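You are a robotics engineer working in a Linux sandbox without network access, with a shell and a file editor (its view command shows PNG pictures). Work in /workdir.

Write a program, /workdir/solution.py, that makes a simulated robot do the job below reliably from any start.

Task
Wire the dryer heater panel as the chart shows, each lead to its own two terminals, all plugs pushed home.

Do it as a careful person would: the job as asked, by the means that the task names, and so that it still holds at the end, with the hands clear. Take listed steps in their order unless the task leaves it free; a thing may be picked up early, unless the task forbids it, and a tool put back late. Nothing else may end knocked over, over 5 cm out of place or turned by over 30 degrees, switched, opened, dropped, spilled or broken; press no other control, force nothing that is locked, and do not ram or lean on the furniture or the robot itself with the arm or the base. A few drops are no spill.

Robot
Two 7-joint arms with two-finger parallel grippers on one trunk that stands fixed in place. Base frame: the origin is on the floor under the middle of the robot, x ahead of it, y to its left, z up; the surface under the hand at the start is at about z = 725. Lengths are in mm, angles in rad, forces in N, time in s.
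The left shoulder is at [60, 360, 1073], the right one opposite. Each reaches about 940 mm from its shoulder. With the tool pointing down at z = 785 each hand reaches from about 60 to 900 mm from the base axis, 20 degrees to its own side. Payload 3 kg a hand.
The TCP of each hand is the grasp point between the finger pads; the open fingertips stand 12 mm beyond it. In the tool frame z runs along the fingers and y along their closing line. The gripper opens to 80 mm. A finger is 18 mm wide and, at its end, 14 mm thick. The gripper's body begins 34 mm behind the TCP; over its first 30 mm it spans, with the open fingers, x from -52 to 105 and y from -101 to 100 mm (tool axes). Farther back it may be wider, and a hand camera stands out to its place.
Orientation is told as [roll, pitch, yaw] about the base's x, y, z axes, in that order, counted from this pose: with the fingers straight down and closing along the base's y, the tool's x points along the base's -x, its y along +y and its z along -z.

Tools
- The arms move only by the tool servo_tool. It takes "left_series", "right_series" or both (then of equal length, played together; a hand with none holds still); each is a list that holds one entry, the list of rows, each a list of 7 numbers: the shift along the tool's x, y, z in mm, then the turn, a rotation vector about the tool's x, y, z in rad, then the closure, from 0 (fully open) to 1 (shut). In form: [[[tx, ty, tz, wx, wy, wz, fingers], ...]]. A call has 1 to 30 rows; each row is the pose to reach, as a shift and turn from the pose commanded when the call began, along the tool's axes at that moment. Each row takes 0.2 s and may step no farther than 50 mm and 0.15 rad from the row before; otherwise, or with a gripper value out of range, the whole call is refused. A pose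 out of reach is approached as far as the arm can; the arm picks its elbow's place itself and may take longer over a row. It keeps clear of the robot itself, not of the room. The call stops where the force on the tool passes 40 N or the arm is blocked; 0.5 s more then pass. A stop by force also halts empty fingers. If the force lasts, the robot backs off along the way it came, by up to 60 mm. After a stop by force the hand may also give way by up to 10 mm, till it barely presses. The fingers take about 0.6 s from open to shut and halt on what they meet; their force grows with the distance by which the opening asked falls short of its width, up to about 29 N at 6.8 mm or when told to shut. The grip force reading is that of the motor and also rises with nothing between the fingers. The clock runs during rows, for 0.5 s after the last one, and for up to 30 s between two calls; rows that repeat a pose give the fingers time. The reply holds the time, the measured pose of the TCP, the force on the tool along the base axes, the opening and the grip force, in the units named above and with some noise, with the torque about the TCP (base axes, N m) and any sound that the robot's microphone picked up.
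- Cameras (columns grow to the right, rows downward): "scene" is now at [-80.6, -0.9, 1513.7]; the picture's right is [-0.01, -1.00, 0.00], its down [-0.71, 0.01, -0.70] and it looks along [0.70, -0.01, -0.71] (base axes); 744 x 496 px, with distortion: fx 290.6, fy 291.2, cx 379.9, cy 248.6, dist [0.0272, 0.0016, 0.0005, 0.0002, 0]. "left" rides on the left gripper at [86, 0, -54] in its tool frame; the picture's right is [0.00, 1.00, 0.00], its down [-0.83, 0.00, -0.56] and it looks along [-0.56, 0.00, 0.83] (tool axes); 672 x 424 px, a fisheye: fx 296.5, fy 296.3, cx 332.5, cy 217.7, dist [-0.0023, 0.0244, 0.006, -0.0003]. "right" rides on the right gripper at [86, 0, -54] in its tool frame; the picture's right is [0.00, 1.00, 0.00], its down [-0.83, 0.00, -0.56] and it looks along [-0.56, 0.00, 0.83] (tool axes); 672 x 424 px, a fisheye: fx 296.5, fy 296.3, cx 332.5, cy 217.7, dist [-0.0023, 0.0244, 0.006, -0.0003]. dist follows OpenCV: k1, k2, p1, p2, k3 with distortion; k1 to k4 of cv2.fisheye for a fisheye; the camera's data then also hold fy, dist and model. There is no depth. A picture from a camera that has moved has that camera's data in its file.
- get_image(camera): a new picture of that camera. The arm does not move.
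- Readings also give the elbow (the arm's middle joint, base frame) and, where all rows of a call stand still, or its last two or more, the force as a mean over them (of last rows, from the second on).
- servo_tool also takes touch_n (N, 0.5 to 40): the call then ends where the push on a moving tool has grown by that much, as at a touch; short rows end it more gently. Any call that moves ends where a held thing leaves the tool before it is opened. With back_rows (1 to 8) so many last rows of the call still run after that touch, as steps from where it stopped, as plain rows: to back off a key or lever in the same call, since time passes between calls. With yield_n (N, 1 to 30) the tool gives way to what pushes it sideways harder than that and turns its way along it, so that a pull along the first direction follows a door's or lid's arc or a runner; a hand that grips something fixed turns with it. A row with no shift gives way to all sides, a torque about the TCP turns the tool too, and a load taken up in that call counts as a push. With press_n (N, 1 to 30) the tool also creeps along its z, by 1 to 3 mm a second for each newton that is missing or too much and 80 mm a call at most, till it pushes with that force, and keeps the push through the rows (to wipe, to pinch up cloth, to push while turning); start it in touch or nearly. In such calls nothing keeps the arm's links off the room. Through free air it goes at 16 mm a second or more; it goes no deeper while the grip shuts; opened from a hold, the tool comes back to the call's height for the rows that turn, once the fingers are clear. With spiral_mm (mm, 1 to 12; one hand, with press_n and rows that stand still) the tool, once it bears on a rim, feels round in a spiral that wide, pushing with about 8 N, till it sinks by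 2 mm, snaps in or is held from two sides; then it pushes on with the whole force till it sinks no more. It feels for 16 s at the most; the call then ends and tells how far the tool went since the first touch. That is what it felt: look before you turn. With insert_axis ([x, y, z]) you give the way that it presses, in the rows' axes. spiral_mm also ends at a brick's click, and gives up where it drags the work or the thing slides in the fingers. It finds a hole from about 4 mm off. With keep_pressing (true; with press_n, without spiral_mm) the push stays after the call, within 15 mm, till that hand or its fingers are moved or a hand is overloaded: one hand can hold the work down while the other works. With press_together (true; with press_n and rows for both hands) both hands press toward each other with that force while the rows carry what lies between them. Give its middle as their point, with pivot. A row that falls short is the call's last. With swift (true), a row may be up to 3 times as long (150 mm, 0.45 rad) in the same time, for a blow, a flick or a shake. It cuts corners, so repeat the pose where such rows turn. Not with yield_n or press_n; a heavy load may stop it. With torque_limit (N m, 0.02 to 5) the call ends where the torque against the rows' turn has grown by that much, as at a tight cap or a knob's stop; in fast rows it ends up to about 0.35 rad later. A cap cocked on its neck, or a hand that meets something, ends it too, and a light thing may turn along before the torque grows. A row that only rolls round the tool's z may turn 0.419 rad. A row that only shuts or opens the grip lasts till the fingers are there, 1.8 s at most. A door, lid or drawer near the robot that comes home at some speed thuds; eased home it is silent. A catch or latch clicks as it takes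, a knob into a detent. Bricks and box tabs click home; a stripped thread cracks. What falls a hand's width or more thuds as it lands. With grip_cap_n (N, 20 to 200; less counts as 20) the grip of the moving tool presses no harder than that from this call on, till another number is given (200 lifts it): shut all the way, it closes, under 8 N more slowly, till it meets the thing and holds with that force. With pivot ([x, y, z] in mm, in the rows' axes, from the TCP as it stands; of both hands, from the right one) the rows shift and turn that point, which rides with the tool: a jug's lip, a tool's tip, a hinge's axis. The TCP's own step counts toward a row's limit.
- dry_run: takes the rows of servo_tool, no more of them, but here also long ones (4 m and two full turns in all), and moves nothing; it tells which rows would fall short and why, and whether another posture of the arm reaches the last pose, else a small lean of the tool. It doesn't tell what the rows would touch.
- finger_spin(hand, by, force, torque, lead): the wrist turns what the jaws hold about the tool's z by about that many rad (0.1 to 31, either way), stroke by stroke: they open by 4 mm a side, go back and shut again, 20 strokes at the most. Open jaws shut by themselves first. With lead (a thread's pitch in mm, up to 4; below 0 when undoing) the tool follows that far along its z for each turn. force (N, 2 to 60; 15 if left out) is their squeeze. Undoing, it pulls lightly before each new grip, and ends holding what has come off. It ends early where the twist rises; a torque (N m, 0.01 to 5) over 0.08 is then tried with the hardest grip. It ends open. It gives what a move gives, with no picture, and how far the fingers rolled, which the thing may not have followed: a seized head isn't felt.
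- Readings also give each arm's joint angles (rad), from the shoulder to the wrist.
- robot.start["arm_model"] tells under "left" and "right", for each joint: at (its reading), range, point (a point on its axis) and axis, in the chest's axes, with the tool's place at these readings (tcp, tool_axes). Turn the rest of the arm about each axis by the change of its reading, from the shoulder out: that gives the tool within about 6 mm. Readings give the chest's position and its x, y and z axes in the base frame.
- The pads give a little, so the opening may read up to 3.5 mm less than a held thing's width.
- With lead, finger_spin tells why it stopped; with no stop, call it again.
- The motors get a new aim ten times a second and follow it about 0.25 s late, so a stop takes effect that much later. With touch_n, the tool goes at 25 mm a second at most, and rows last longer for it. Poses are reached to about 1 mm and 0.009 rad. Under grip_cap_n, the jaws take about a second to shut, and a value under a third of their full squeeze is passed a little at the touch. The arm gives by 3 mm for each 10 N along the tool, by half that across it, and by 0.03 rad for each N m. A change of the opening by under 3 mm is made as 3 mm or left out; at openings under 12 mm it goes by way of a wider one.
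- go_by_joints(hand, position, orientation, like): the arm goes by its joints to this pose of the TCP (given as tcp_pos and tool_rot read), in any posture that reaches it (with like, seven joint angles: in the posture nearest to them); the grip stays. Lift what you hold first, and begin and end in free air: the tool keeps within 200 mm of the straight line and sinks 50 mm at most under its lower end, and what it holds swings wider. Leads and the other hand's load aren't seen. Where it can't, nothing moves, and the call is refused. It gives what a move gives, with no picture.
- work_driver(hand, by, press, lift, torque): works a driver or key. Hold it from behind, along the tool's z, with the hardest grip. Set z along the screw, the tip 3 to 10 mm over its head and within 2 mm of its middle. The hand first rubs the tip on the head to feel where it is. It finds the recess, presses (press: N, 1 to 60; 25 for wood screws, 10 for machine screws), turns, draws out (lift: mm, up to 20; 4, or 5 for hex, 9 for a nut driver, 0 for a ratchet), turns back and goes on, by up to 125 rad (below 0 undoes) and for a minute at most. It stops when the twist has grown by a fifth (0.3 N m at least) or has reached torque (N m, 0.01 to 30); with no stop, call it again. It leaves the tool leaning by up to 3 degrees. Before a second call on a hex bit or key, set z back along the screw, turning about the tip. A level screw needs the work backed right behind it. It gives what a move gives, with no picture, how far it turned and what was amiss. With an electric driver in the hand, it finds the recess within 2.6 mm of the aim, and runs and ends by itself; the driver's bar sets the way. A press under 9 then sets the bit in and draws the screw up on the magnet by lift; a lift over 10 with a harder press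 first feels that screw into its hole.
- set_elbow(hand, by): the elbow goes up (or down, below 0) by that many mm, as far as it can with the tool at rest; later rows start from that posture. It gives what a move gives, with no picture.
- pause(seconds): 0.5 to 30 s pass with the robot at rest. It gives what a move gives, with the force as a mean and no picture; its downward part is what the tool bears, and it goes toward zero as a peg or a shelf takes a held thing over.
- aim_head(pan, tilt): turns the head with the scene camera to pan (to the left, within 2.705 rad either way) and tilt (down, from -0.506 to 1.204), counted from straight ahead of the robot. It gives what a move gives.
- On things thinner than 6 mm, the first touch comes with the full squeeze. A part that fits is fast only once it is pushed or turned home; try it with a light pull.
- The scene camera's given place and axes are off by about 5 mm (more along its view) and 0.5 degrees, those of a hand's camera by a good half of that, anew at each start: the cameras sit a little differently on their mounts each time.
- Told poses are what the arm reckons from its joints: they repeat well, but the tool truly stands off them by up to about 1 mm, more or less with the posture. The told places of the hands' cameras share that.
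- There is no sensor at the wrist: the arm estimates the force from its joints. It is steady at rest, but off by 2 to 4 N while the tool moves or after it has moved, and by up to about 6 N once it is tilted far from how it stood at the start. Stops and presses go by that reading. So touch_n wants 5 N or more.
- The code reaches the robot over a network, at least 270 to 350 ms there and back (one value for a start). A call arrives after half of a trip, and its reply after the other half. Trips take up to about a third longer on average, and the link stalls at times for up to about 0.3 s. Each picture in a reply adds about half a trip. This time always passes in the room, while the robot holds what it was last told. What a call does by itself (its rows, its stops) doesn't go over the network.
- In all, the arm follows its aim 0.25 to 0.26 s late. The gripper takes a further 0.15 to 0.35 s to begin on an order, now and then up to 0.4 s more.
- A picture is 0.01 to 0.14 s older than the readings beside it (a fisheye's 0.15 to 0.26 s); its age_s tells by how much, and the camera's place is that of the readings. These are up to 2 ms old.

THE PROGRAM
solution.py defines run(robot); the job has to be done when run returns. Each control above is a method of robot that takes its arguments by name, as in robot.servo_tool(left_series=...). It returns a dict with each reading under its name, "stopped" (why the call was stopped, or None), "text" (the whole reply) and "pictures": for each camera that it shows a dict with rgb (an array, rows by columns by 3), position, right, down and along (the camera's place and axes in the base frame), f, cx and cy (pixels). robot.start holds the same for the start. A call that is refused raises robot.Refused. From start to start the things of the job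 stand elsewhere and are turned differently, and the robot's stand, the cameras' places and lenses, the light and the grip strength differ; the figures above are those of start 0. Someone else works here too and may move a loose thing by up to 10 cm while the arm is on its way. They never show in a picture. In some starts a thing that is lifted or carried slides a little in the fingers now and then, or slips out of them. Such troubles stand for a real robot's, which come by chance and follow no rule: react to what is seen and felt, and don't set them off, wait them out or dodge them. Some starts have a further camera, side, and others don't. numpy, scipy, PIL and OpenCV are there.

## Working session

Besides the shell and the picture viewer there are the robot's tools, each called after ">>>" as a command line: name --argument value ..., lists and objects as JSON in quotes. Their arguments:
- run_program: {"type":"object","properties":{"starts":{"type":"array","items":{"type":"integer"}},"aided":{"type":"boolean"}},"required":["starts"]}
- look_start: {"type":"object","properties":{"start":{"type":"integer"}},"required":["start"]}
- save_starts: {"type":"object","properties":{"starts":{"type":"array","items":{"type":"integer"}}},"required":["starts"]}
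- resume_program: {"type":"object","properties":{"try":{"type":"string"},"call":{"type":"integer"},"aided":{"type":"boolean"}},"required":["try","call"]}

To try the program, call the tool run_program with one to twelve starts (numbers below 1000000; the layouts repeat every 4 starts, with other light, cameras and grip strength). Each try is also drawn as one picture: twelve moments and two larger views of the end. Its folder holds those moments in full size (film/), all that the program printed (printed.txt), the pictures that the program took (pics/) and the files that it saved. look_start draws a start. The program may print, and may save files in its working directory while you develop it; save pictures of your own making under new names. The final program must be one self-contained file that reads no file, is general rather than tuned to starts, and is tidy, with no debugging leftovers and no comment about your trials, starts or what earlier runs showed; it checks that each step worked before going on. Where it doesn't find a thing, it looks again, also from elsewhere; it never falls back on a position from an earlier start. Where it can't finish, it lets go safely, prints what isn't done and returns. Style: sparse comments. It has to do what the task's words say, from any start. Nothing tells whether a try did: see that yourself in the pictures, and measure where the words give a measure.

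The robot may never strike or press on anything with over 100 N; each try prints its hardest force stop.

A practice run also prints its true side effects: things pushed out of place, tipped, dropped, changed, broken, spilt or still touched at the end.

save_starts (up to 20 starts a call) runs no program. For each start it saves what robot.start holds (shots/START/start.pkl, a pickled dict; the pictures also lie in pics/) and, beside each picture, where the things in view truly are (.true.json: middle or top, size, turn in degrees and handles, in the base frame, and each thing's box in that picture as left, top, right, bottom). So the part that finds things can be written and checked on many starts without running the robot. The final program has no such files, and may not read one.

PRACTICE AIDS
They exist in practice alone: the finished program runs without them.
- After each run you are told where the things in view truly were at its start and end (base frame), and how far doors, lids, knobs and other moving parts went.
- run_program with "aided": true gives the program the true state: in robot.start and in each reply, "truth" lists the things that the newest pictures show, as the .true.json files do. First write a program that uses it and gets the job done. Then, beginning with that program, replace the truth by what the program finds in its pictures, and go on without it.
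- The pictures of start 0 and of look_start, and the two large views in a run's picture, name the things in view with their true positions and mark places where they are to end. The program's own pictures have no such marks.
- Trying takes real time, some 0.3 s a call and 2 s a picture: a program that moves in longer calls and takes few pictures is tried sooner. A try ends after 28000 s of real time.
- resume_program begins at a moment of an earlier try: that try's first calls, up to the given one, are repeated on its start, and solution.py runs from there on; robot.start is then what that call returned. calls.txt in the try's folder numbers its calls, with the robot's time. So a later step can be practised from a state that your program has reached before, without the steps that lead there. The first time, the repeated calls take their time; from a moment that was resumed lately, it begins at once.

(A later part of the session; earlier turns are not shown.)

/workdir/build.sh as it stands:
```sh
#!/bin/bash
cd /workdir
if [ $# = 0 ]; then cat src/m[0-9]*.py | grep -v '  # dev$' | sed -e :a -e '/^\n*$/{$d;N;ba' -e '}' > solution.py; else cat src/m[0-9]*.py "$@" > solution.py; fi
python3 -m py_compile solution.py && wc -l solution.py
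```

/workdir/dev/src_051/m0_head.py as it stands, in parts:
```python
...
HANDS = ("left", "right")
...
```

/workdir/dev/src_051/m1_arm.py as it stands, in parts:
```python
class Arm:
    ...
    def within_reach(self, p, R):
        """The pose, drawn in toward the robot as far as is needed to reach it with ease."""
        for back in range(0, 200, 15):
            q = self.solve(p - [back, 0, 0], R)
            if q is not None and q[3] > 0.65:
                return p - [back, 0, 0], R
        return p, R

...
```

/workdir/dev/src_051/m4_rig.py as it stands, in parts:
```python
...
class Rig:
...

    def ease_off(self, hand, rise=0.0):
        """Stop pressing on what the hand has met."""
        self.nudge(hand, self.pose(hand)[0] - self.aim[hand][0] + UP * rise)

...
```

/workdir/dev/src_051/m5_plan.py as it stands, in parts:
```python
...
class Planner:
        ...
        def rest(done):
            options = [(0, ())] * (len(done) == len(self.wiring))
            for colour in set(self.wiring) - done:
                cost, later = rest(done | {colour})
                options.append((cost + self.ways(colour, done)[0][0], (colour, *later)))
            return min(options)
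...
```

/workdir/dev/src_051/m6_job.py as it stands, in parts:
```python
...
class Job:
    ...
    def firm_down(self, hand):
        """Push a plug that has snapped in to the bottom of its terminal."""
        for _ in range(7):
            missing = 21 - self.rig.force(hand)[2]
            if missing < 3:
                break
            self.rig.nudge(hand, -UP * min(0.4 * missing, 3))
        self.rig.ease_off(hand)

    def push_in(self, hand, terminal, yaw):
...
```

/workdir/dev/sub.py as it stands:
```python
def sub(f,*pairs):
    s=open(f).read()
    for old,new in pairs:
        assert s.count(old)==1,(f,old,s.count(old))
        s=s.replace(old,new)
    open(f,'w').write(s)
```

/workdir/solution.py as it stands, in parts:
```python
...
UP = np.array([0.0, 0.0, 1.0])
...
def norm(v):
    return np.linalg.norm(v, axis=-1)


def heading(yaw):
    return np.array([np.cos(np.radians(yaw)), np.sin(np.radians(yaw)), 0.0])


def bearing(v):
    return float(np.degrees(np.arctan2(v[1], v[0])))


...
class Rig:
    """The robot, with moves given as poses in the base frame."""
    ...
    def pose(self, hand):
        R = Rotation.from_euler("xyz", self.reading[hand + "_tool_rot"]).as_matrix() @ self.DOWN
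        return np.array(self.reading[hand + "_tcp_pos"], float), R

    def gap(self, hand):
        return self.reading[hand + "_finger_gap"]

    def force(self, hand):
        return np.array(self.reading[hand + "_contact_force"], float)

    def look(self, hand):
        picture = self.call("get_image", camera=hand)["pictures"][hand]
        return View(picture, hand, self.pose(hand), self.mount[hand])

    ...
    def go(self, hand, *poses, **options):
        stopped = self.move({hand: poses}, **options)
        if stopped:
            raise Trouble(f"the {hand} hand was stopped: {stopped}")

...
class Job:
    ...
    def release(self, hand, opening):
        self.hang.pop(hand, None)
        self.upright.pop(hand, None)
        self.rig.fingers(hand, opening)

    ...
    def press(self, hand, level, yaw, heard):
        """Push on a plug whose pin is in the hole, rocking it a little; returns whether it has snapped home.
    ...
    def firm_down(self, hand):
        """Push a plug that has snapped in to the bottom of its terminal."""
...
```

View /workdir/runs/051_start204/film.png

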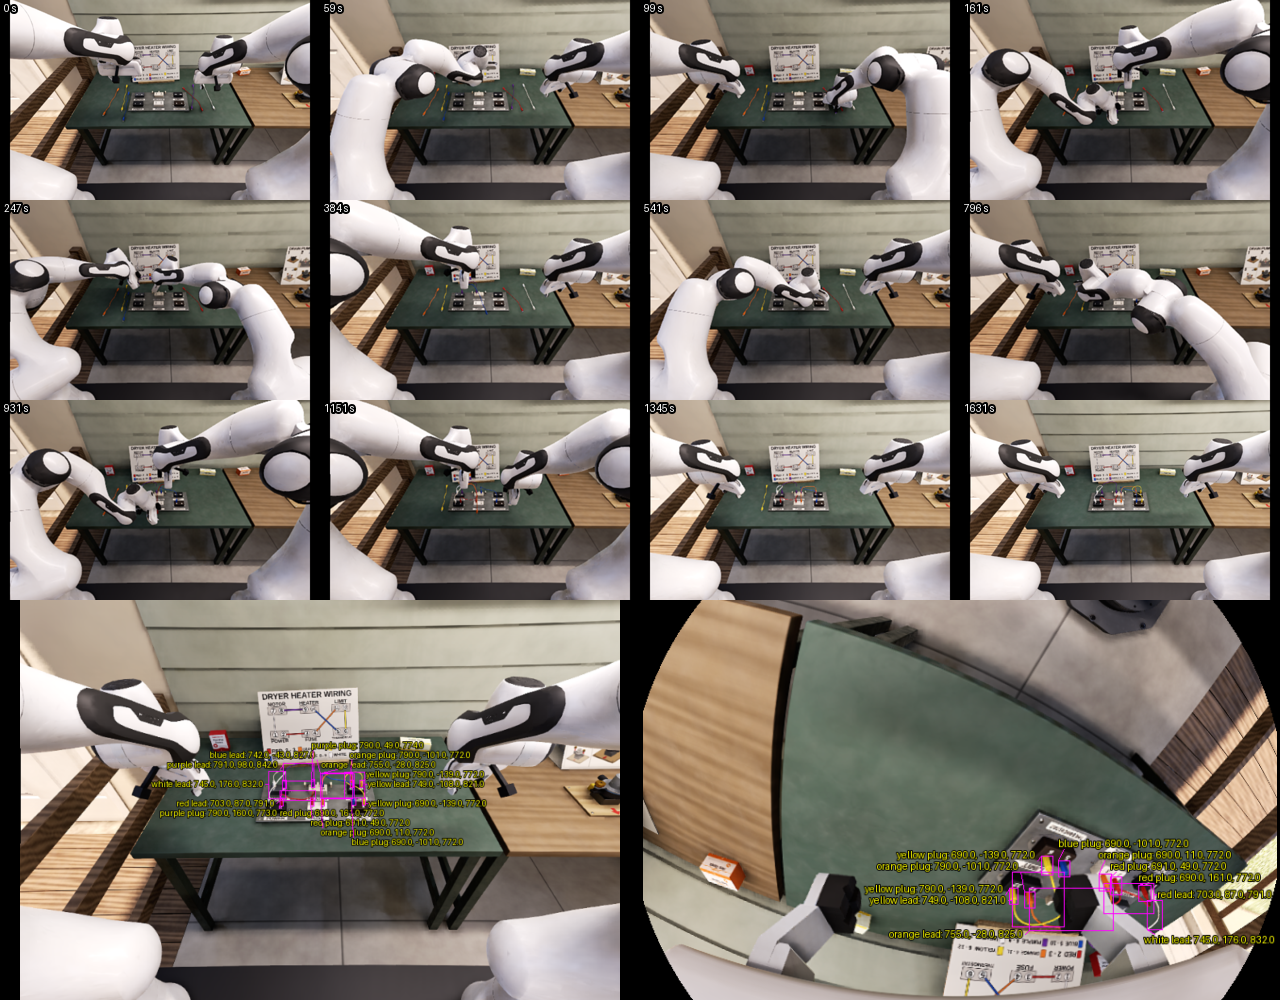

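```bash
cd /workdir; ls runs/051_start204 runs/051_start204/film; ls runs/051_start204/pics | sed -n '20,40p' | tr '\n' ' '; ls runs/051_start204/pics | tail -6; sed -n 85,150p runs/051_start204/calls.txt | awk '{printf "%s:%s:%s ", $1,$2,substr($4,1,5)}'
```

```text
runs/051_start204:
calls.txt
film
film.png
pics
printed.txt
solution.py

runs/051_start204/film:
00_0s.png
01_59s.png
02_99s.png
03_161s.png
04_247s.png
05_384s.png
06_541s.png
07_796s.png
08_931s.png
09_1151s.png
10_1345s.png
11_1631s.png
020_left.png 024_right.json 024_right.png 027_right.json 027_right.png 029_right.json 029_right.png 033_left.json 033_left.png 036_left.json 036_left.png 043_left.json 043_left.png 048_right.json 048_right.png 052_right.json 052_right.png 064_right.json 064_right.png 078_left.json 078_left.png 805_left.json
805_left.png
843_left.json
843_left.png
848_right.json
848_right.png
85:184.7:servo 86:187.1:servo 87:189.5:servo 88:189.8:get_i 89:193.7:servo 90:197.5:pause 91:197.8:get_i 92:200.4:servo 93:202.2:pause 94:202.5:get_i 95:204.1:servo 96:205.9:pause 97:206.2:get_i 98:206.6:get_i 99:209.7:servo 100:212.2:servo 101:213.6:servo 102:214.6:servo 103:215.6:servo 104:217.9:pause 105:218.3:get_i 106:220.4:servo 107:229.1:servo 108:246.9:servo 109:247.9:servo 110:248.2:get_i 111:249.9:servo 112:250.2:get_i 113:251.5:servo 114:252.5:servo 115:253.5:servo 116:254.6:servo 117:258.1:servo 118:261.9:servo 119:263.4:servo 120:264.8:servo 121:266.2:servo 122:267.6:servo 123:269.0:servo 124:270.2:servo 125:273.4:servo 126:276.1:servo 127:279.9:servo 128:284.1:servo 129:285.4:go_by 130:287.0:servo 131:290.4:servo 132:290.7:get_i 133:292.4:servo 134:292.7:get_i 135:293.9:servo 136:295.0:servo 137:296.0:servo 138:297.0:servo 139:299.9:servo 140:302.2:servo 141:303.6:servo 142:304.6:servo 143:307.5:servo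 144:310.6:servo 145:312.0:servo 146:313.4:servo 147:314.8:servo 148:316.2:servo 149:317.2:servo 150:319.3:servo 
```

```bash
cd /workdir; cp solution.py dev/final_051.py; cat > dev/x12.py <<'EOF'
def run(robot):
    job=Job(robot); rig=job.rig; h='right'; rig.note='purple'
    p,R=rig.pose(h); yaw=bearing(R[:,2]); A=np.c_[heading(yaw),heading(yaw+90),UP]
    def show(tag):
        f=rig.force(h)@A; rig.look(h,tag); T=[t for t in rig.truth if t['name']=='purple plug']; q=rig.pose(h)[0]
        t=min(T,key=lambda t:norm(t['centre']-q))
        print(tag,q,f,rig.sounds,t['centre'],t.get('tilt'),rig.gap(h))
    show('start')
    _n=Rig.nudge
    def nudge(self,hand,by,**o):
        _n(self,hand,by,**o); show(str(by@A))
    Rig.nudge=nudge
    job.press(h,(p,R),yaw,0); print('firm'); job.firm_down(h); job.release(h,22); show('released')
    back=rig.pose(h)[0]-R[:,2]*45
    rig.go(h,(back,R),step=12); show('back')
EOF
./build.sh src/dbg.py dev/x12.py
```

```text
1476 solution.py
```

>>> resume_program --try "051_start204" --call 118 --aided true

```text
start 204: the program ran to its end; ended at 318 s after 61 calls; force stops 0; side effects: heater purple lead b is still touched; picture: runs/052_start204/film.png
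truly, at the start (base frame, mm): red lead middle [766.0, -243.0, 728.0]; red plug middle [640.0, -283.0, 730.0], turned -173.0 degrees; red plug middle [883.0, -176.0, 730.0], turned -150.0 degrees; orange lead middle [742.0, 393.0, 728.0]; orange plug middle [609.0, 413.0, 730.0], turned 178.0 degrees; orange plug middle [875.0, 375.0, 730.0], turned 164.0 degrees; yellow lead middle [787.0, 302.0, 728.0]; yellow plug middle [652.0, 296.0, 730.0], turned -171.0 degrees; yellow plug middle [921.0, 310.0, 730.0], turned 176.0 degrees; blue lead middle [693.0, 272.0, 728.0]; blue plug middle [559.0, 267.0, 730.0], turned -170.0 degrees; blue plug middle [828.0, 278.0, 730.0], turned 177.0 degrees; purple lead middle [790.0, -241.0, 729.0]; purple plug middle [658.0, -212.0, 730.0], turned 160.0 degrees; purple plug middle [923.0, -261.0, 730.0], turned -174.0 degrees; white lead middle [792.0, -363.0, 728.0]
truly, at the end (base frame, mm): red lead middle [765.0, -242.0, 728.0]; red plug middle [639.0, -283.0, 730.0], turned -167.0 degrees; red plug middle [883.0, -176.0, 730.0], turned -152.0 degrees; orange lead middle [742.0, 393.0, 728.0]; orange plug middle [609.0, 413.0, 730.0], turned 178.0 degrees; orange plug middle [875.0, 375.0, 730.0], turned 164.0 degrees; yellow lead middle [787.0, 302.0, 728.0]; yellow plug middle [652.0, 296.0, 730.0], turned -171.0 degrees; yellow plug middle [921.0, 310.0, 730.0], turned 176.0 degrees; blue lead middle [693.0, 272.0, 728.0]; blue plug middle [559.0, 267.0, 730.0], turned -170.0 degrees; blue plug middle [828.0, 278.0, 730.0], turned 177.0 degrees; purple lead middle [779.0, 97.0, 876.0]; purple plug middle [790.0, 49.0, 772.0], turned 79.0 degrees; purple plug middle [756.0, 171.0, 871.0], turned 86.0 degrees; white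 lead middle [792.0, -363.0, 728.0]
7  0.4 -3.5] [] [790.0, 49.0, 773.0] 1 11.2
[ 0.  0. -3.] [788.3  44.  782.5] [-1.6  2.   4. ] [] [790.0, 49.0, 773.0] 1 11.2
[ 0.1  0.  -3. ] [788.3  44.  782.3] [-2.7  3.5  6.4] [] [790.0, 49.0, 772.0] 1 11.2
[ 0.1  0.  -3. ] [788.4  44.  782.3] [-5.1  5.8 11.5] [] [790.0, 49.0, 772.0] 1 11.2
[ 0.1  0.1 -3. ] [788.4  44.  782.2] [-7.3  5.8 16. ] [] [790.0, 49.0, 772.0] 1 11.2
[ 0.1  0.1 -2. ] [788.5  44.1 782.3] [-9.8  8.  21.1] [] [790.0, 49.0, 772.0] 1 11.2
[1.4 0.2 0. ] [788.7  44.3 782.3] [-11.1   6.9  19.5] [] [790.0, 49.0, 772.0] 2 11.2
[ 1.2  0.3 -0.6] [789.   44.8 782.5] [-11.3   7.7  20.5] [] [791.0, 50.0, 773.0] 5 11.2
[ 0.6  0.4 -0.2] [789.7  46.1 782.1] [-12.2   7.7  20.6] [] [791.0, 50.0, 773.0] 6 11.2
[-0.9  0.6 -0.2] [789.7  46.4 782.1] [-8.5  5.3 19.7] [] [791.0, 51.0, 773.0] 6 11.2
[-1.1  0.5 -0.5] [789.5  46.4 782.1] [-4.3  2.7 20.3] [] [791.0, 51.0, 773.0] 6 11.2
[-1.1  0.3 -0.3] [789.3  46.3 782. ] [-0.2  0.9 18.5] [] [791.0, 51.0, 773.0] 6 11.2
[-3.9  0.2 -1. ] [788.3  44.  781.4] [ 4.1 -1.5 20. ] [] [790.0, 49.0, 772.0] 0 11.2
[-1.4  0.  -0.4] [788.2  43.9 781.4] [ 6.4 -3.3 20.4] [] [790.0, 49.0, 772.0] 0 11.2
[-1.3 -0.  -0.2] [788.   43.5 781.4] [10.5 -3.3 20.1] [] [790.0, 49.0, 772.0] 1 11.2
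[-0.8 -0.1 -0.4] [787.8  43.  781.2] [10.7 -3.4 20.3] [] [790.0, 48.0, 772.0] 2 11.2
[-1.8 -0.1 -0.3] [787.3  42.1 781.2] [10.8 -3.  19.8] [] [789.0, 48.0, 773.0] 5 11.2
[-0.8 -0.2 -0.5] [787.   41.4 781.3] [11.4 -2.6 20.3] [] [789.0, 47.0, 773.0] 6 11.2
[ 6.  -0.3 -0.3] [787.9  42.4 780.4] [-2.   1.9 23.1] [] [790.0, 48.0, 772.0] 3 11.2
[4.7 0.2 0.8] [788.7  43.8 779.7] [-11.    5.6  23.4] [] [790.0, 49.0, 772.0] 1 11.2
[3.1 0.5 1. ] [789.4  45.8 779.8] [-15.    4.7  20.8] [] [791.0, 50.0, 773.0] 6 11.2
[ 1.   0.4 -0.1] [789.6  46.9 779.7] [-15.2   5.1  21.4] [] [791.0, 51.0, 773.0] 8 11.2
[-3.1  0.2 -2.6] [789.5  47.1 779.6] [-4.2  0.  21.6] [] [791.0, 51.0, 773.0] 8 11.2
[-3.2  0.1 -2.6] [789.3  46.9 779.5] [ 2.8 -0.  23.8] [] [791.0, 51.0, 773.0] 7 11.2
[-3.  -0.  -1.7] [788.6  44.9 778.5] [ 4.8 -1.9 23.6] [] [790.0, 50.0, 772.0] 2 11.2
[-0.9  0.  -1.8] [788.2  44.3 778. ] [ 4.8 -1.3 25.5] [] [790.0, 49.0, 772.0] 0 11.2
[-0.2 -0.2 -1. ] [788.2  44.2 778. ] [ 5.3 -1.1 26.7] [] [790.0, 49.0, 772.0] 0 11.2
firm
[ 5.  -3.3 25.4] [788.5  44.5 778.2] [ 2.6 -5.8 -6.6] [] [790.0, 49.0, 772.0] 1 11.2
released [788.5  44.6 778.3] [-1.  -0.6 -0.5] [] [790.0, 49.0, 772.0] 1 22.0
back [780.7  27.5 822. ] [ 0.5 -1.2  1.1] [] [790.0, 49.0, 772.0] 1 22.0
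```

```bash
cd /workdir; python3 - <<'EOF'
s=open('dev/x12.py').read()
s=s.replace("job.press(h,(p,R),yaw,0); print('firm'); job.firm_down(h)","job.firm_down(h)")
s+="    rig.go(h,rig.arms[h].within_reach(np.r_[back[:2],950],R),step=12); rig.go(h,job.rest(h)); rig.look('left'); print([(t['centre'],t['tilt']) for t in rig.truth if t['name']=='purple plug'])\n"
open('dev/x12.py','w').write(s)
EOF
./build.sh src/dbg.py dev/x12.py
```

```text
1477 solution.py
```

>>> resume_program --try "051_start204" --call 118 --aided true

```text
start 204: the program ran to its end; ended at 290 s after 22 calls; force stops 0; side effects: heater purple lead b is still touched; picture: runs/053_start204/film.png
truly, at the start (base frame, mm): red lead middle [766.0, -243.0, 728.0]; red plug middle [640.0, -283.0, 730.0], turned -173.0 degrees; red plug middle [883.0, -176.0, 730.0], turned -150.0 degrees; orange lead middle [742.0, 393.0, 728.0]; orange plug middle [609.0, 413.0, 730.0], turned 178.0 degrees; orange plug middle [875.0, 375.0, 730.0], turned 164.0 degrees; yellow lead middle [787.0, 302.0, 728.0]; yellow plug middle [652.0, 296.0, 730.0], turned -171.0 degrees; yellow plug middle [921.0, 310.0, 730.0], turned 176.0 degrees; blue lead middle [693.0, 272.0, 728.0]; blue plug middle [559.0, 267.0, 730.0], turned -170.0 degrees; blue plug middle [828.0, 278.0, 730.0], turned 177.0 degrees; purple lead middle [790.0, -241.0, 729.0]; purple plug middle [658.0, -212.0, 730.0], turned 160.0 degrees; purple plug middle [923.0, -261.0, 730.0], turned -174.0 degrees; white lead middle [792.0, -363.0, 728.0]
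truly, at the end (base frame, mm): red lead middle [765.0, -242.0, 728.0]; red plug middle [639.0, -283.0, 730.0], turned -167.0 degrees; red plug middle [883.0, -176.0, 730.0], turned -152.0 degrees; orange lead middle [742.0, 393.0, 728.0]; orange plug middle [609.0, 413.0, 730.0], turned 178.0 degrees; orange plug middle [875.0, 375.0, 730.0], turned 164.0 degrees; yellow lead middle [787.0, 302.0, 728.0]; yellow plug middle [652.0, 296.0, 730.0], turned -171.0 degrees; yellow plug middle [921.0, 310.0, 730.0], turned 176.0 degrees; blue lead middle [693.0, 272.0, 728.0]; blue plug middle [559.0, 267.0, 730.0], turned -170.0 degrees; blue plug middle [828.0, 278.0, 730.0], turned 177.0 degrees; purple lead middle [778.0, 97.0, 877.0]; purple plug middle [790.0, 49.0, 774.0], turned 73.0 degrees; purple plug middle [757.0, 171.0, 870.0], turned 87.0 degrees; white lead middle [792.0, -363.0, 728.0]
start [788.3  44.1 782.3] [ 2.6 -2.2 -5.2] [] [790.0, 49.0, 772.0] 1 11.2
[ 0.  0. -3.] [788.3  44.1 782.5] [-0.7  0.5 -3.5] [] [790.0, 49.0, 773.0] 1 11.2
[ 0.  0. -3.] [788.3  44.  782.5] [-1.5  2.1  3.8] [] [790.0, 49.0, 773.0] 1 11.2
[ 0.  0. -3.] [788.3  44.  782.3] [-2.7  3.3  6.5] [] [790.0, 49.0, 772.0] 1 11.2
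[ 0.  0. -3.] [788.4  44.  782.3] [-5.1  5.8 11.2] [] [790.0, 49.0, 772.0] 1 11.2
[ 0.  0. -3.] [788.4  44.  782.3] [-5.6  5.8 15.4] [] [790.0, 49.0, 772.0] 1 11.2
[ 0.   0.  -2.2] [788.5  44.  782.3] [-6.5  6.8 18.5] [] [790.0, 49.0, 772.0] 1 11.2
[-0.  -0.2 17.2] [788.4  44.3 782.7] [ 2.1 -2.1 -7.8] [] [790.0, 49.0, 773.0] 1 11.2
released [788.8  44.4 783.8] [ 0.8 -0.5 -0.7] [] [790.0, 49.0, 774.0] 1 22.0
back [781.9  26.7 825.9] [-0.4  0.  -0.3] [] [790.0, 49.0, 774.0] 1 22.0
[([790.0, 49.0, 774.0], 1), ([757.0, 171.0, 870.0], 1)]
```

```bash
cd /workdir; cat > /tmp/e.py <<'EOF'
exec(open('dev/sub.py').read())
sub('src/m6_job.py',
('''        """Push a plug that has snapped in to the bottom of its terminal."""
        for _ in range(7):
            missing = 21 - self.rig.force(hand)[2]
            if missing < 3:
                break
            self.rig.nudge(hand, -UP * min(0.4 * missing, 3))
        self.rig.ease_off(hand)
''','''        """Push a plug that has snapped in to the bottom, and keep a light push on it so that it stays there."""
        rig = self.rig
        for force in (21, 5):
            for _ in range(8):
                missing = force - rig.force(hand)[2]
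                if abs(missing) < 3:
                    break
                rig.nudge(hand, -UP * min(0.4 * missing, 3))
        rig.nudge(hand, (rig.pose(hand)[0] - rig.aim[hand][0]) * [1, 1, 0])
'''))
sub('src/m4_rig.py',('''    def ease_off(self, hand, rise=0.0):''','''    def ease_off(self, hand, rise):'''))
EOF
python3 /tmp/e.py; grep -n ease_off src/*.py; cat > dev/x13.py <<'EOF'
# light logging: no extra calls
import sys
np.set_printoptions(precision=1, suppress=True, linewidth=200)
_call=Rig.call; _log=[]; _n=[0]
def _c(self,name,**k):
    before={h:(self.pose(h)[0],self.force(h)) for h in HANDS}
    r=_call(self,name,**k); _n[0]+=1
    f=sys._getframe(1); names=[]
    while f and len(names)<6: names.append(f.f_code.co_name); f=f.f_back
    h='left' if 'left_series' in k else 'right'
    extra=[l for l in r['text'].split('\n') if l.strip() and not l.startswith(('t:','left_','right_','chest','head ','left joints','right joints','stops so far'))]
    if name=='servo_tool':
        _log.append('%d %s %s F%s %s %s'%(_n[0],h,self.pose(h)[0],self.force(h),'<'.join(x for x in names if x not in('play','move','nudge','go'))[:40],[e[:110] for e in extra if 'as much as was asked' not in e]))
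    if r.get('stopped') and 'as much as was asked' not in r['stopped']: print('STOP',_log[-1][:230])
    return r
Rig.call=_c
_run=run
def run(robot):
    try: _run(robot)
    finally: open('log.txt','w').write('\n'.join(_log))
EOF
./build.sh dev/x13.py
```

```text
src/m4_rig.py:93:    def ease_off(self, hand, rise):
src/m6_job.py:195:            rig.ease_off(hand, 0.4)
1445 solution.py
```

>>> run_program --starts '[200,202,204,211,212,213,214,215]'

```text
start 200: the program ran to its end; ended at 1574 s after 797 calls; force stops 0; side effects: none; picture: runs/054_start200/film.png
truly, at the start (base frame, mm): red lead middle [766.0, -244.0, 728.0]; red plug middle [640.0, -283.0, 730.0], turned -173.0 degrees; red plug middle [882.0, -177.0, 730.0], turned -150.0 degrees; orange lead middle [742.0, 393.0, 728.0]; orange plug middle [609.0, 413.0, 730.0], turned 178.0 degrees; orange plug middle [875.0, 374.0, 730.0], turned 164.0 degrees; yellow lead middle [787.0, 302.0, 728.0]; yellow plug middle [652.0, 296.0, 730.0], turned -171.0 degrees; yellow plug middle [921.0, 309.0, 730.0], turned 176.0 degrees; blue lead middle [694.0, 272.0, 728.0]; blue plug middle [559.0, 267.0, 730.0], turned -170.0 degrees; blue plug middle [828.0, 278.0, 730.0], turned 177.0 degrees; purple lead middle [790.0, -241.0, 729.0]; purple plug middle [658.0, -212.0, 730.0], turned 160.0 degrees; purple plug middle [923.0, -261.0, 730.0], turned -174.0 degrees; white lead middle [792.0, -363.0, 728.0]
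truly, at the end (base frame, mm): red lead middle [705.0, 87.0, 792.0]; red plug middle [690.0, 161.0, 772.0], turned 41.0 degrees; red plug middle [691.0, 49.0, 773.0], turned 154.0 degrees; orange lead middle [754.0, -29.0, 824.0]; orange plug middle [690.0, 11.0, 772.0], turned 37.0 degrees; orange plug middle [790.0, -101.0, 772.0], turned -70.0 degrees; yellow lead middle [748.0, -106.0, 820.0]; yellow plug middle [690.0, -139.0, 772.0], turned 23.0 degrees; yellow plug middle [790.0, -139.0, 773.0], turned -90.0 degrees; blue lead middle [742.0, -35.0, 822.0]; blue plug middle [690.0, -101.0, 772.0], turned -44.0 degrees; blue plug middle [790.0, 11.0, 772.0], turned -102.0 degrees; purple lead middle [795.0, 99.0, 841.0]; purple plug middle [790.0, 49.0, 772.0], turned 72.0 degrees; purple plug middle [790.0, 161.0, 772.0], turned 75.0 degrees; white lead middle [746.0, 175.0, 831.0]
All leads are plugged in as the chart shows.

start 202: the program ran to its end; ended at 1658 s after 815 calls; force stops 0; side effects: none; picture: runs/054_start202/film.png
truly, at the start (base frame, mm): red lead middle [756.0, -323.0, 729.0]; red plug middle [631.0, -273.0, 730.0], turned 160.0 degrees; red plug middle [883.0, -367.0, 730.0], turned 164.0 degrees; orange lead middle [797.0, 425.0, 728.0]; orange plug middle [662.0, 429.0, 730.0], turned -175.0 degrees; orange plug middle [932.0, 421.0, 730.0], turned 171.0 degrees; yellow lead middle [703.0, 267.0, 728.0]; yellow plug middle [570.0, 246.0, 730.0], turned -165.0 degrees; yellow plug middle [836.0, 288.0, 730.0], turned -178.0 degrees; blue lead middle [772.0, 308.0, 728.0]; blue plug middle [638.0, 325.0, 730.0], turned -180.0 degrees; blue plug middle [906.0, 292.0, 730.0], turned 167.0 degrees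; purple lead middle [679.0, -211.0, 728.0]; purple plug middle [548.0, -180.0, 730.0], turned 173.0 degrees; purple plug middle [811.0, -241.0, 730.0], turned 160.0 degrees; white lead middle [773.0, -304.0, 728.0]
truly, at the end (base frame, mm): red lead middle [701.0, 88.0, 789.0]; red plug middle [690.0, 161.0, 772.0], turned 38.0 degrees; red plug middle [691.0, 49.0, 772.0], turned 153.0 degrees; orange lead middle [751.0, -28.0, 826.0]; orange plug middle [690.0, 11.0, 772.0], turned 26.0 degrees; orange plug middle [790.0, -101.0, 772.0], turned -72.0 degrees; yellow lead middle [754.0, -108.0, 821.0]; yellow plug middle [691.0, -139.0, 773.0], turned 28.0 degrees; yellow plug middle [790.0, -139.0, 772.0], turned -119.0 degrees; blue lead middle [742.0, -41.0, 827.0]; blue plug middle [690.0, -101.0, 772.0], turned -45.0 degrees; blue plug middle [790.0, 11.0, 772.0], turned -99.0 degrees; purple lead middle [791.0, 98.0, 841.0]; purple plug middle [790.0, 49.0, 772.0], turned 72.0 degrees; purple plug middle [790.0, 161.0, 772.0], turned 62.0 degrees; white lead middle [745.0, 174.0, 830.0]
All leads are plugged in as the chart shows.

start 204: the program ran to its end; ended at 1607 s after 801 calls; force stops 0; side effects: none; picture: runs/054_start204/film.png
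truly, at the start (base frame, mm): red lead middle [766.0, -243.0, 728.0]; red plug middle [640.0, -283.0, 730.0], turned -173.0 degrees; red plug middle [883.0, -176.0, 730.0], turned -150.0 degrees; orange lead middle [742.0, 393.0, 728.0]; orange plug middle [609.0, 413.0, 730.0], turned 178.0 degrees; orange plug middle [875.0, 375.0, 730.0], turned 164.0 degrees; yellow lead middle [787.0, 302.0, 728.0]; yellow plug middle [652.0, 296.0, 730.0], turned -171.0 degrees; yellow plug middle [921.0, 310.0, 730.0], turned 176.0 degrees; blue lead middle [693.0, 272.0, 728.0]; blue plug middle [559.0, 267.0, 730.0], turned -170.0 degrees; blue plug middle [828.0, 278.0, 730.0], turned 177.0 degrees; purple lead middle [790.0, -241.0, 729.0]; purple plug middle [658.0, -212.0, 730.0], turned 160.0 degrees; purple plug middle [923.0, -261.0, 730.0], turned -174.0 degrees; white lead middle [792.0, -363.0, 728.0]
truly, at the end (base frame, mm): red lead middle [709.0, 88.0, 796.0]; red plug middle [690.0, 161.0, 772.0], turned 58.0 degrees; red plug middle [690.0, 49.0, 772.0], turned 154.0 degrees; orange lead middle [751.0, -29.0, 823.0]; orange plug middle [690.0, 11.0, 772.0], turned 29.0 degrees; orange plug middle [790.0, -102.0, 773.0], turned -64.0 degrees; yellow lead middle [744.0, -108.0, 823.0]; yellow plug middle [690.0, -139.0, 772.0], turned 25.0 degrees; yellow plug middle [790.0, -139.0, 772.0], turned -91.0 degrees; blue lead middle [742.0, -35.0, 821.0]; blue plug middle [690.0, -101.0, 772.0], turned -48.0 degrees; blue plug middle [790.0, 11.0, 772.0], turned -102.0 degrees; purple lead middle [793.0, 98.0, 841.0]; purple plug middle [790.0, 49.0, 772.0], turned 78.0 degrees; purple plug middle [790.0, 161.0, 772.0], turned 74.0 degrees; white lead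 middle [749.0, 174.0, 830.0]
All leads are plugged in as the chart shows.

start 211: the program ran to its end; ended at 1676 s after 795 calls; force stops 0; side effects: none; picture: runs/054_start211/film.png
truly, at the start (base frame, mm): red lead middle [679.0, -275.0, 728.0]; red plug middle [545.0, -266.0, 730.0], turned -177.0 degrees; red plug middle [814.0, -281.0, 730.0], turned 172.0 degrees; orange lead middle [766.0, 412.0, 728.0]; orange plug middle [635.0, 443.0, 730.0], turned 173.0 degrees; orange plug middle [898.0, 383.0, 730.0], turned 160.0 degrees; yellow lead middle [751.0, 272.0, 728.0]; yellow plug middle [620.0, 303.0, 730.0], turned 173.0 degrees; yellow plug middle [882.0, 241.0, 730.0], turned 159.0 degrees; blue lead middle [695.0, 376.0, 728.0]; blue plug middle [572.0, 431.0, 730.0], turned 164.0 degrees; blue plug middle [819.0, 323.0, 730.0], turned 151.0 degrees; purple lead middle [735.0, -226.0, 728.0]; purple plug middle [601.0, -219.0, 730.0], turned -176.0 degrees; purple plug middle [870.0, -232.0, 730.0], turned 170.0 degrees; white lead middle [707.0, -358.0, 728.0]
truly, at the end (base frame, mm): red lead middle [704.0, 87.0, 791.0]; red plug middle [690.0, 161.0, 772.0], turned 60.0 degrees; red plug middle [690.0, 49.0, 772.0], turned 152.0 degrees; orange lead middle [749.0, -30.0, 826.0]; orange plug middle [690.0, 11.0, 772.0], turned 16.0 degrees; orange plug middle [790.0, -101.0, 772.0], turned -68.0 degrees; yellow lead middle [751.0, -108.0, 821.0]; yellow plug middle [691.0, -139.0, 772.0], turned 18.0 degrees; yellow plug middle [790.0, -139.0, 772.0], turned -108.0 degrees; blue lead middle [743.0, -44.0, 827.0]; blue plug middle [690.0, -101.0, 772.0], turned -38.0 degrees; blue plug middle [790.0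, 11.0, 772.0], turned -112.0 degrees; purple lead middle [795.0, 98.0, 840.0]; purple plug middle [790.0, 49.0, 772.0], turned 68.0 degrees; purple plug middle [790.0, 161.0, 772.0], turned 80.0 degrees; white lead middle [744.0, 173.0, 830.0]
All leads are plugged in as the chart shows.

start 212: the program ran to its end; ended at 1693 s after 865 calls; force stops 0; side effects: none; picture: runs/054_start212/film.png
truly, at the start (base frame, mm): red lead middle [766.0, -243.0, 728.0]; red plug middle [640.0, -283.0, 730.0], turned -173.0 degrees; red plug middle [883.0, -176.0, 730.0], turned -150.0 degrees; orange lead middle [742.0, 393.0, 728.0]; orange plug middle [609.0, 413.0, 730.0], turned 178.0 degrees; orange plug middle [875.0, 375.0, 730.0], turned 164.0 degrees; yellow lead middle [787.0, 302.0, 728.0]; yellow plug middle [652.0, 296.0, 730.0], turned -171.0 degrees; yellow plug middle [921.0, 310.0, 730.0], turned 176.0 degrees; blue lead middle [693.0, 272.0, 728.0]; blue plug middle [559.0, 267.0, 730.0], turned -170.0 degrees; blue plug middle [828.0, 278.0, 730.0], turned 177.0 degrees; purple lead middle [790.0, -241.0, 729.0]; purple plug middle [658.0, -212.0, 730.0], turned 160.0 degrees; purple plug middle [923.0, -261.0, 730.0], turned -174.0 degrees; white lead middle [792.0, -363.0, 728.0]
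truly, at the end (base frame, mm): red lead middle [705.0, 90.0, 791.0]; red plug middle [691.0, 161.0, 773.0], turned 25.0 degrees; red plug middle [690.0, 49.0, 772.0], turned 177.0 degrees; orange lead middle [751.0, -30.0, 826.0]; orange plug middle [691.0, 11.0, 772.0], turned 3.0 degrees; orange plug middle [790.0, -101.0, 772.0], turned -67.0 degrees; yellow lead middle [747.0, -110.0, 827.0]; yellow plug middle [690.0, -139.0, 772.0], turned 7.0 degrees; yellow plug middle [790.0, -139.0, 772.0], turned -94.0 degrees; blue lead middle [743.0, -47.0, 826.0]; blue plug middle [691.0, -101.0, 773.0], turned -67.0 degrees; blue plug middle [790.0, 11.0, 773.0], turned -96.0 degrees; purple lead middle [788.0, 98.0, 841.0]; purple plug middle [790.0, 49.0, 772.0], turned 99.0 degrees; purple plug middle [790.0, 161.0, 772.0], turned 62.0 degrees; white lead middle [744.0, 174.0, 829.0]
Setback: the hanging plug gave way to the gripper
All leads are plugged in as the chart shows.

start 213: the program ran to its end; ended at 1684 s after 847 calls; force stops 0; side effects: none; picture: runs/054_start213/film.png
truly, at the start (base frame, mm): red lead middle [771.0, -229.0, 729.0]; red plug middle [646.0, -280.0, 730.0], turned -166.0 degrees; red plug middle [895.0, -177.0, 730.0], turned -156.0 degrees; orange lead middle [770.0, 430.0, 728.0]; orange plug middle [636.0, 444.0, 730.0], turned -180.0 degrees; orange plug middle [904.0, 416.0, 730.0], turned 167.0 degrees; yellow lead middle [689.0, 289.0, 728.0]; yellow plug middle [554.0, 296.0, 730.0], turned -177.0 degrees; yellow plug middle [823.0, 283.0, 730.0], turned 170.0 degrees; blue lead middle [754.0, 328.0, 728.0]; blue plug middle [619.0, 333.0, 730.0], turned -175.0 degrees; blue plug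 middle [888.0, 324.0, 730.0], turned 172.0 degrees; purple lead middle [765.0, -235.0, 728.0]; purple plug middle [632.0, -218.0, 730.0], turned -171.0 degrees; purple plug middle [898.0, -251.0, 730.0], turned 172.0 degrees; white lead middle [678.0, -359.0, 728.0]
truly, at the end (base frame, mm): red lead middle [704.0, 88.0, 791.0]; red plug middle [690.0, 161.0, 772.0], turned 41.0 degrees; red plug middle [690.0, 49.0, 772.0], turned 153.0 degrees; orange lead middle [756.0, -29.0, 825.0]; orange plug middle [691.0, 11.0, 772.0], turned 32.0 degrees; orange plug middle [790.0, -101.0, 772.0], turned -75.0 degrees; yellow lead middle [741.0, -110.0, 821.0]; yellow plug middle [690.0, -139.0, 772.0], turned 24.0 degrees; yellow plug middle [790.0, -139.0, 772.0], turned -89.0 degrees; blue lead middle [742.0, -43.0, 827.0]; blue plug middle [690.0, -101.0, 772.0], turned -41.0 degrees; blue plug middle [790.0, 11.0, 772.0], turned -130.0 degrees; purple lead middle [789.0, 100.0, 841.0]; purple plug middle [790.0, 49.0, 772.0], turned 83.0 degrees; purple plug middle [790.0, 161.0, 772.0], turned 62.0 degrees; white lead middle [746.0, 177.0, 833.0]
All leads are plugged in as the chart shows.

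start 214: the program ran to its end; ended at 1688 s after 803 calls; force stops 0; side effects: none; picture: runs/054_start214/film.png
truly, at the start (base frame, mm): red lead middle [756.0, -323.0, 729.0]; red plug middle [631.0, -273.0, 730.0], turned 160.0 degrees; red plug middle [883.0, -367.0, 730.0], turned 164.0 degrees; orange lead middle [797.0, 425.0, 728.0]; orange plug middle [662.0, 429.0, 730.0], turned -175.0 degrees; orange plug middle [932.0, 421.0, 730.0], turned 171.0 degrees; yellow lead middle [703.0, 267.0, 728.0]; yellow plug middle [570.0, 246.0, 730.0], turned -165.0 degrees; yellow plug middle [836.0, 288.0, 730.0], turned -178.0 degrees; blue lead middle [772.0, 308.0, 728.0]; blue plug middle [638.0, 325.0, 730.0], turned -180.0 degrees; blue plug middle [906.0, 292.0, 730.0], turned 167.0 degrees; purple lead middle [679.0, -211.0, 728.0]; purple plug middle [548.0, -180.0, 730.0], turned 173.0 degrees; purple plug middle [811.0, -241.0, 730.0], turned 160.0 degrees; white lead middle [773.0, -304.0, 728.0]
truly, at the end (base frame, mm): red lead middle [704.0, 90.0, 790.0]; red plug middle [690.0, 161.0, 772.0], turned 61.0 degrees; red plug middle [690.0, 49.0, 772.0], turned 151.0 degrees; orange lead middle [751.0, -30.0, 825.0]; orange plug middle [690.0, 11.0, 772.0], turned 22.0 degrees; orange plug middle [790.0, -102.0, 773.0], turned -66.0 degrees; yellow lead middle [743.0, -110.0, 822.0]; yellow plug middle [690.0, -139.0, 772.0], turned 2.0 degrees; yellow plug middle [790.0, -139.0, 772.0], turned -79.0 degrees; blue lead middle [742.0, -41.0, 824.0]; blue plug middle [690.0, -101.0, 772.0], turned -70.0 degrees; blue plug middle [790.0, 11.0, 772.0], turned -102.0 degrees; purple lead middle [796.0, 97.0, 840.0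]; purple plug middle [790.0, 49.0, 772.0], turned 70.0 degrees; purple plug middle [790.0, 161.0, 772.0], turned 82.0 degrees; white lead middle [746.0, 176.0, 831.0]
All leads are plugged in as the chart shows.

start 215: the program ran to its end; ended at 1665 s after 828 calls; force stops 0; side effects: none; picture: runs/054_start215/film.png
truly, at the start (base frame, mm): red lead middle [679.0, -275.0, 728.0]; red plug middle [545.0, -266.0, 730.0], turned -177.0 degrees; red plug middle [814.0, -281.0, 730.0], turned 172.0 degrees; orange lead middle [766.0, 412.0, 728.0]; orange plug middle [635.0, 443.0, 730.0], turned 173.0 degrees; orange plug middle [898.0, 383.0, 730.0], turned 160.0 degrees; yellow lead middle [751.0, 272.0, 728.0]; yellow plug middle [620.0, 303.0, 730.0], turned 173.0 degrees; yellow plug middle [882.0, 241.0, 730.0], turned 159.0 degrees; blue lead middle [695.0, 376.0, 728.0]; blue plug middle [572.0, 431.0, 730.0], turned 164.0 degrees; blue plug middle [819.0, 323.0, 730.0], turned 151.0 degrees; purple lead middle [735.0, -226.0, 728.0]; purple plug middle [601.0, -219.0, 730.0], turned -176.0 degrees; purple plug middle [870.0, -232.0, 730.0], turned 170.0 degrees; white lead middle [707.0, -358.0, 728.0]
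truly, at the end (base frame, mm): red lead middle [708.0, 89.0, 792.0]; red plug middle [691.0, 161.0, 773.0], turned 59.0 degrees; red plug middle [691.0, 49.0, 772.0], turned 153.0 degrees; orange lead middle [756.0, -29.0, 825.0]; orange plug middle [691.0, 11.0, 772.0], turned 24.0 degrees; orange plug middle [790.0, -101.0, 772.0], turned -69.0 degrees; yellow lead middle [739.0, -112.0, 828.0]; yellow plug middle [690.0, -139.0, 772.0], turned 3.0 degrees; yellow plug middle [790.0, -139.0, 772.0], turned -61.0 degrees; blue lead middle [741.0, -34.0, 822.0]; blue plug middle [690.0, -101.0, 772.0], turned -35.0 degrees; blue plug middle [790.0, 11.0, 772.0], turned -100.0 degrees; purple lead middle [790.0, 99.0, 842.0]; purple plug middle [790.0, 49.0, 772.0], turned 84.0 degrees; purple plug middle [790.0, 161.0, 772.0], turned 63.0 degrees; white lead middle [744.0, 178.0, 832.0]
All leads are plugged in as the chart shows.
```

```bash
cd /workdir; python3 - <<'EOF'
import re,glob,numpy as np
np.set_printoptions(precision=1,suppress=True,linewidth=200)
rows=[]
for f in sorted(glob.glob('runs/054_*/log.txt')):
    L=[]
    for l in open(f):
        m=re.match(r'(\d+) (\w+) \[(.*?)\] F\[(.*?)\] (\S+) (.*)',l)
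        L.append((int(m[1]),m[2],np.array(m[3].split(),float),np.array(m[4].split(),float),m[5],m[6]))
    for i,r in enumerate(L):
        if r[4].startswith('fingers<release<push_in') and L[i-1][4].startswith('firm_down'):
            j=i-1
            while L[j][4].startswith('firm_down'): j-=1
            k=j
            while not L[k][4].startswith('sight'): k-=1
            fd=L[j+1:i]; lat=max(np.hypot(*x[3][:2]) for x in fd); latp=max(np.hypot(*x[3][:2]) for x in L[k:j+1])
            probes=sum(1 for x in L[k:j+1] if 'probe' in x[4] and 'settle' not in x[4])//3
            press=sum(1 for x in L[k:j+1] if x[4].startswith('press'))
            rows.append([len(fd),max(x[3][2] for x in fd),lat,latp,fd[-1][3][2],np.hypot(*fd[-1][3][:2]),(r[2]-fd[-1][2])[2],np.hypot(*(r[2]-fd[-1][2])[:2]),r[3][2],r[2][2],probes,press])
    print(f[9:17],{x[5][:60] for x in L})
R=np.array(rows); print(len(R))
for n,c in zip('n Fmax latfirm latpress Fend latend sink shift Fafter z probes press'.split(),R.T): print(n,np.percentile(c,[0,5,25,50,75,95,100]))
print(np.bincount(R[:,10].astype(int)))
EOF
```

```text
start200 {"['heard: snap']", '[]'}
start202 {"['heard: snap']", '[]'}
start204 {"['heard: snap']", '[]'}
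start211 {"['heard: snap']", '[]'}
start212 {"['heard: snap']", '[]'}
start213 {"['heard: snap']", '[]'}
start214 {"['heard: snap']", '[]'}
start215 {"['heard: snap']", '[]'}
96
n [3.  4.  5.  5.  5.  6.2 8. ]
Fmax [18.1 18.2 18.8 19.5 20.  20.6 21.1]
latfirm [ 3.   4.1  5.   6.6  8.9 12.6 15.4]
latpress [ 2.   2.4  3.4  4.5  6.1 10.1 12.3]
Fend [4.1 5.  6.1 7.  7.6 8.9 9.6]
latend [0.4 0.9 2.  2.9 3.7 5.9 8.5]
sink [-2.5 -1.  -0.1 -0.1 -0.1  0.1  0.1]
shift [0.  0.  0.1 0.1 0.1 0.5 1.6]
Fafter [-1.8 -1.1  0.1  0.6  2.   3.   3.8]
z [779.9 780.8 782.  782.9 783.6 784.4 786.3]
probes [1. 1. 1. 1. 1. 2. 3.]
press [ 0.  0.  3.  4.  4. 11. 14.]
[ 0 88  6  2]
```

```bash
cd /workdir; cat > /tmp/e.py <<'EOF'
exec(open('dev/sub.py').read())
sub('src/m6_job.py',
('''        """Push a plug that has snapped in to the bottom, and keep a light push on it so that it stays there."""
        rig = self.rig
        for force in (21, 5):
            for _ in range(8):
                missing = force - rig.force(hand)[2]
                if abs(missing) < 3:
                    break
                rig.nudge(hand, -UP * min(0.4 * missing, 3))
        rig.nudge(hand, (rig.pose(hand)[0] - rig.aim[hand][0]) * [1, 1, 0])
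''','''        """Push a plug that has snapped in straight to the bottom, and keep a light push on it."""
        for force in (21, 5):
            for _ in range(8):
                excess = self.rig.force(hand) - UP * force
                if np.abs(excess).max() < 3:
                    break
                self.rig.nudge(hand, np.maximum(excess * [0.25, 0.25, 0.4], -3))
'''))
EOF
python3 /tmp/e.py; ./build.sh dev/x13.py
```

```text
1443 solution.py
```

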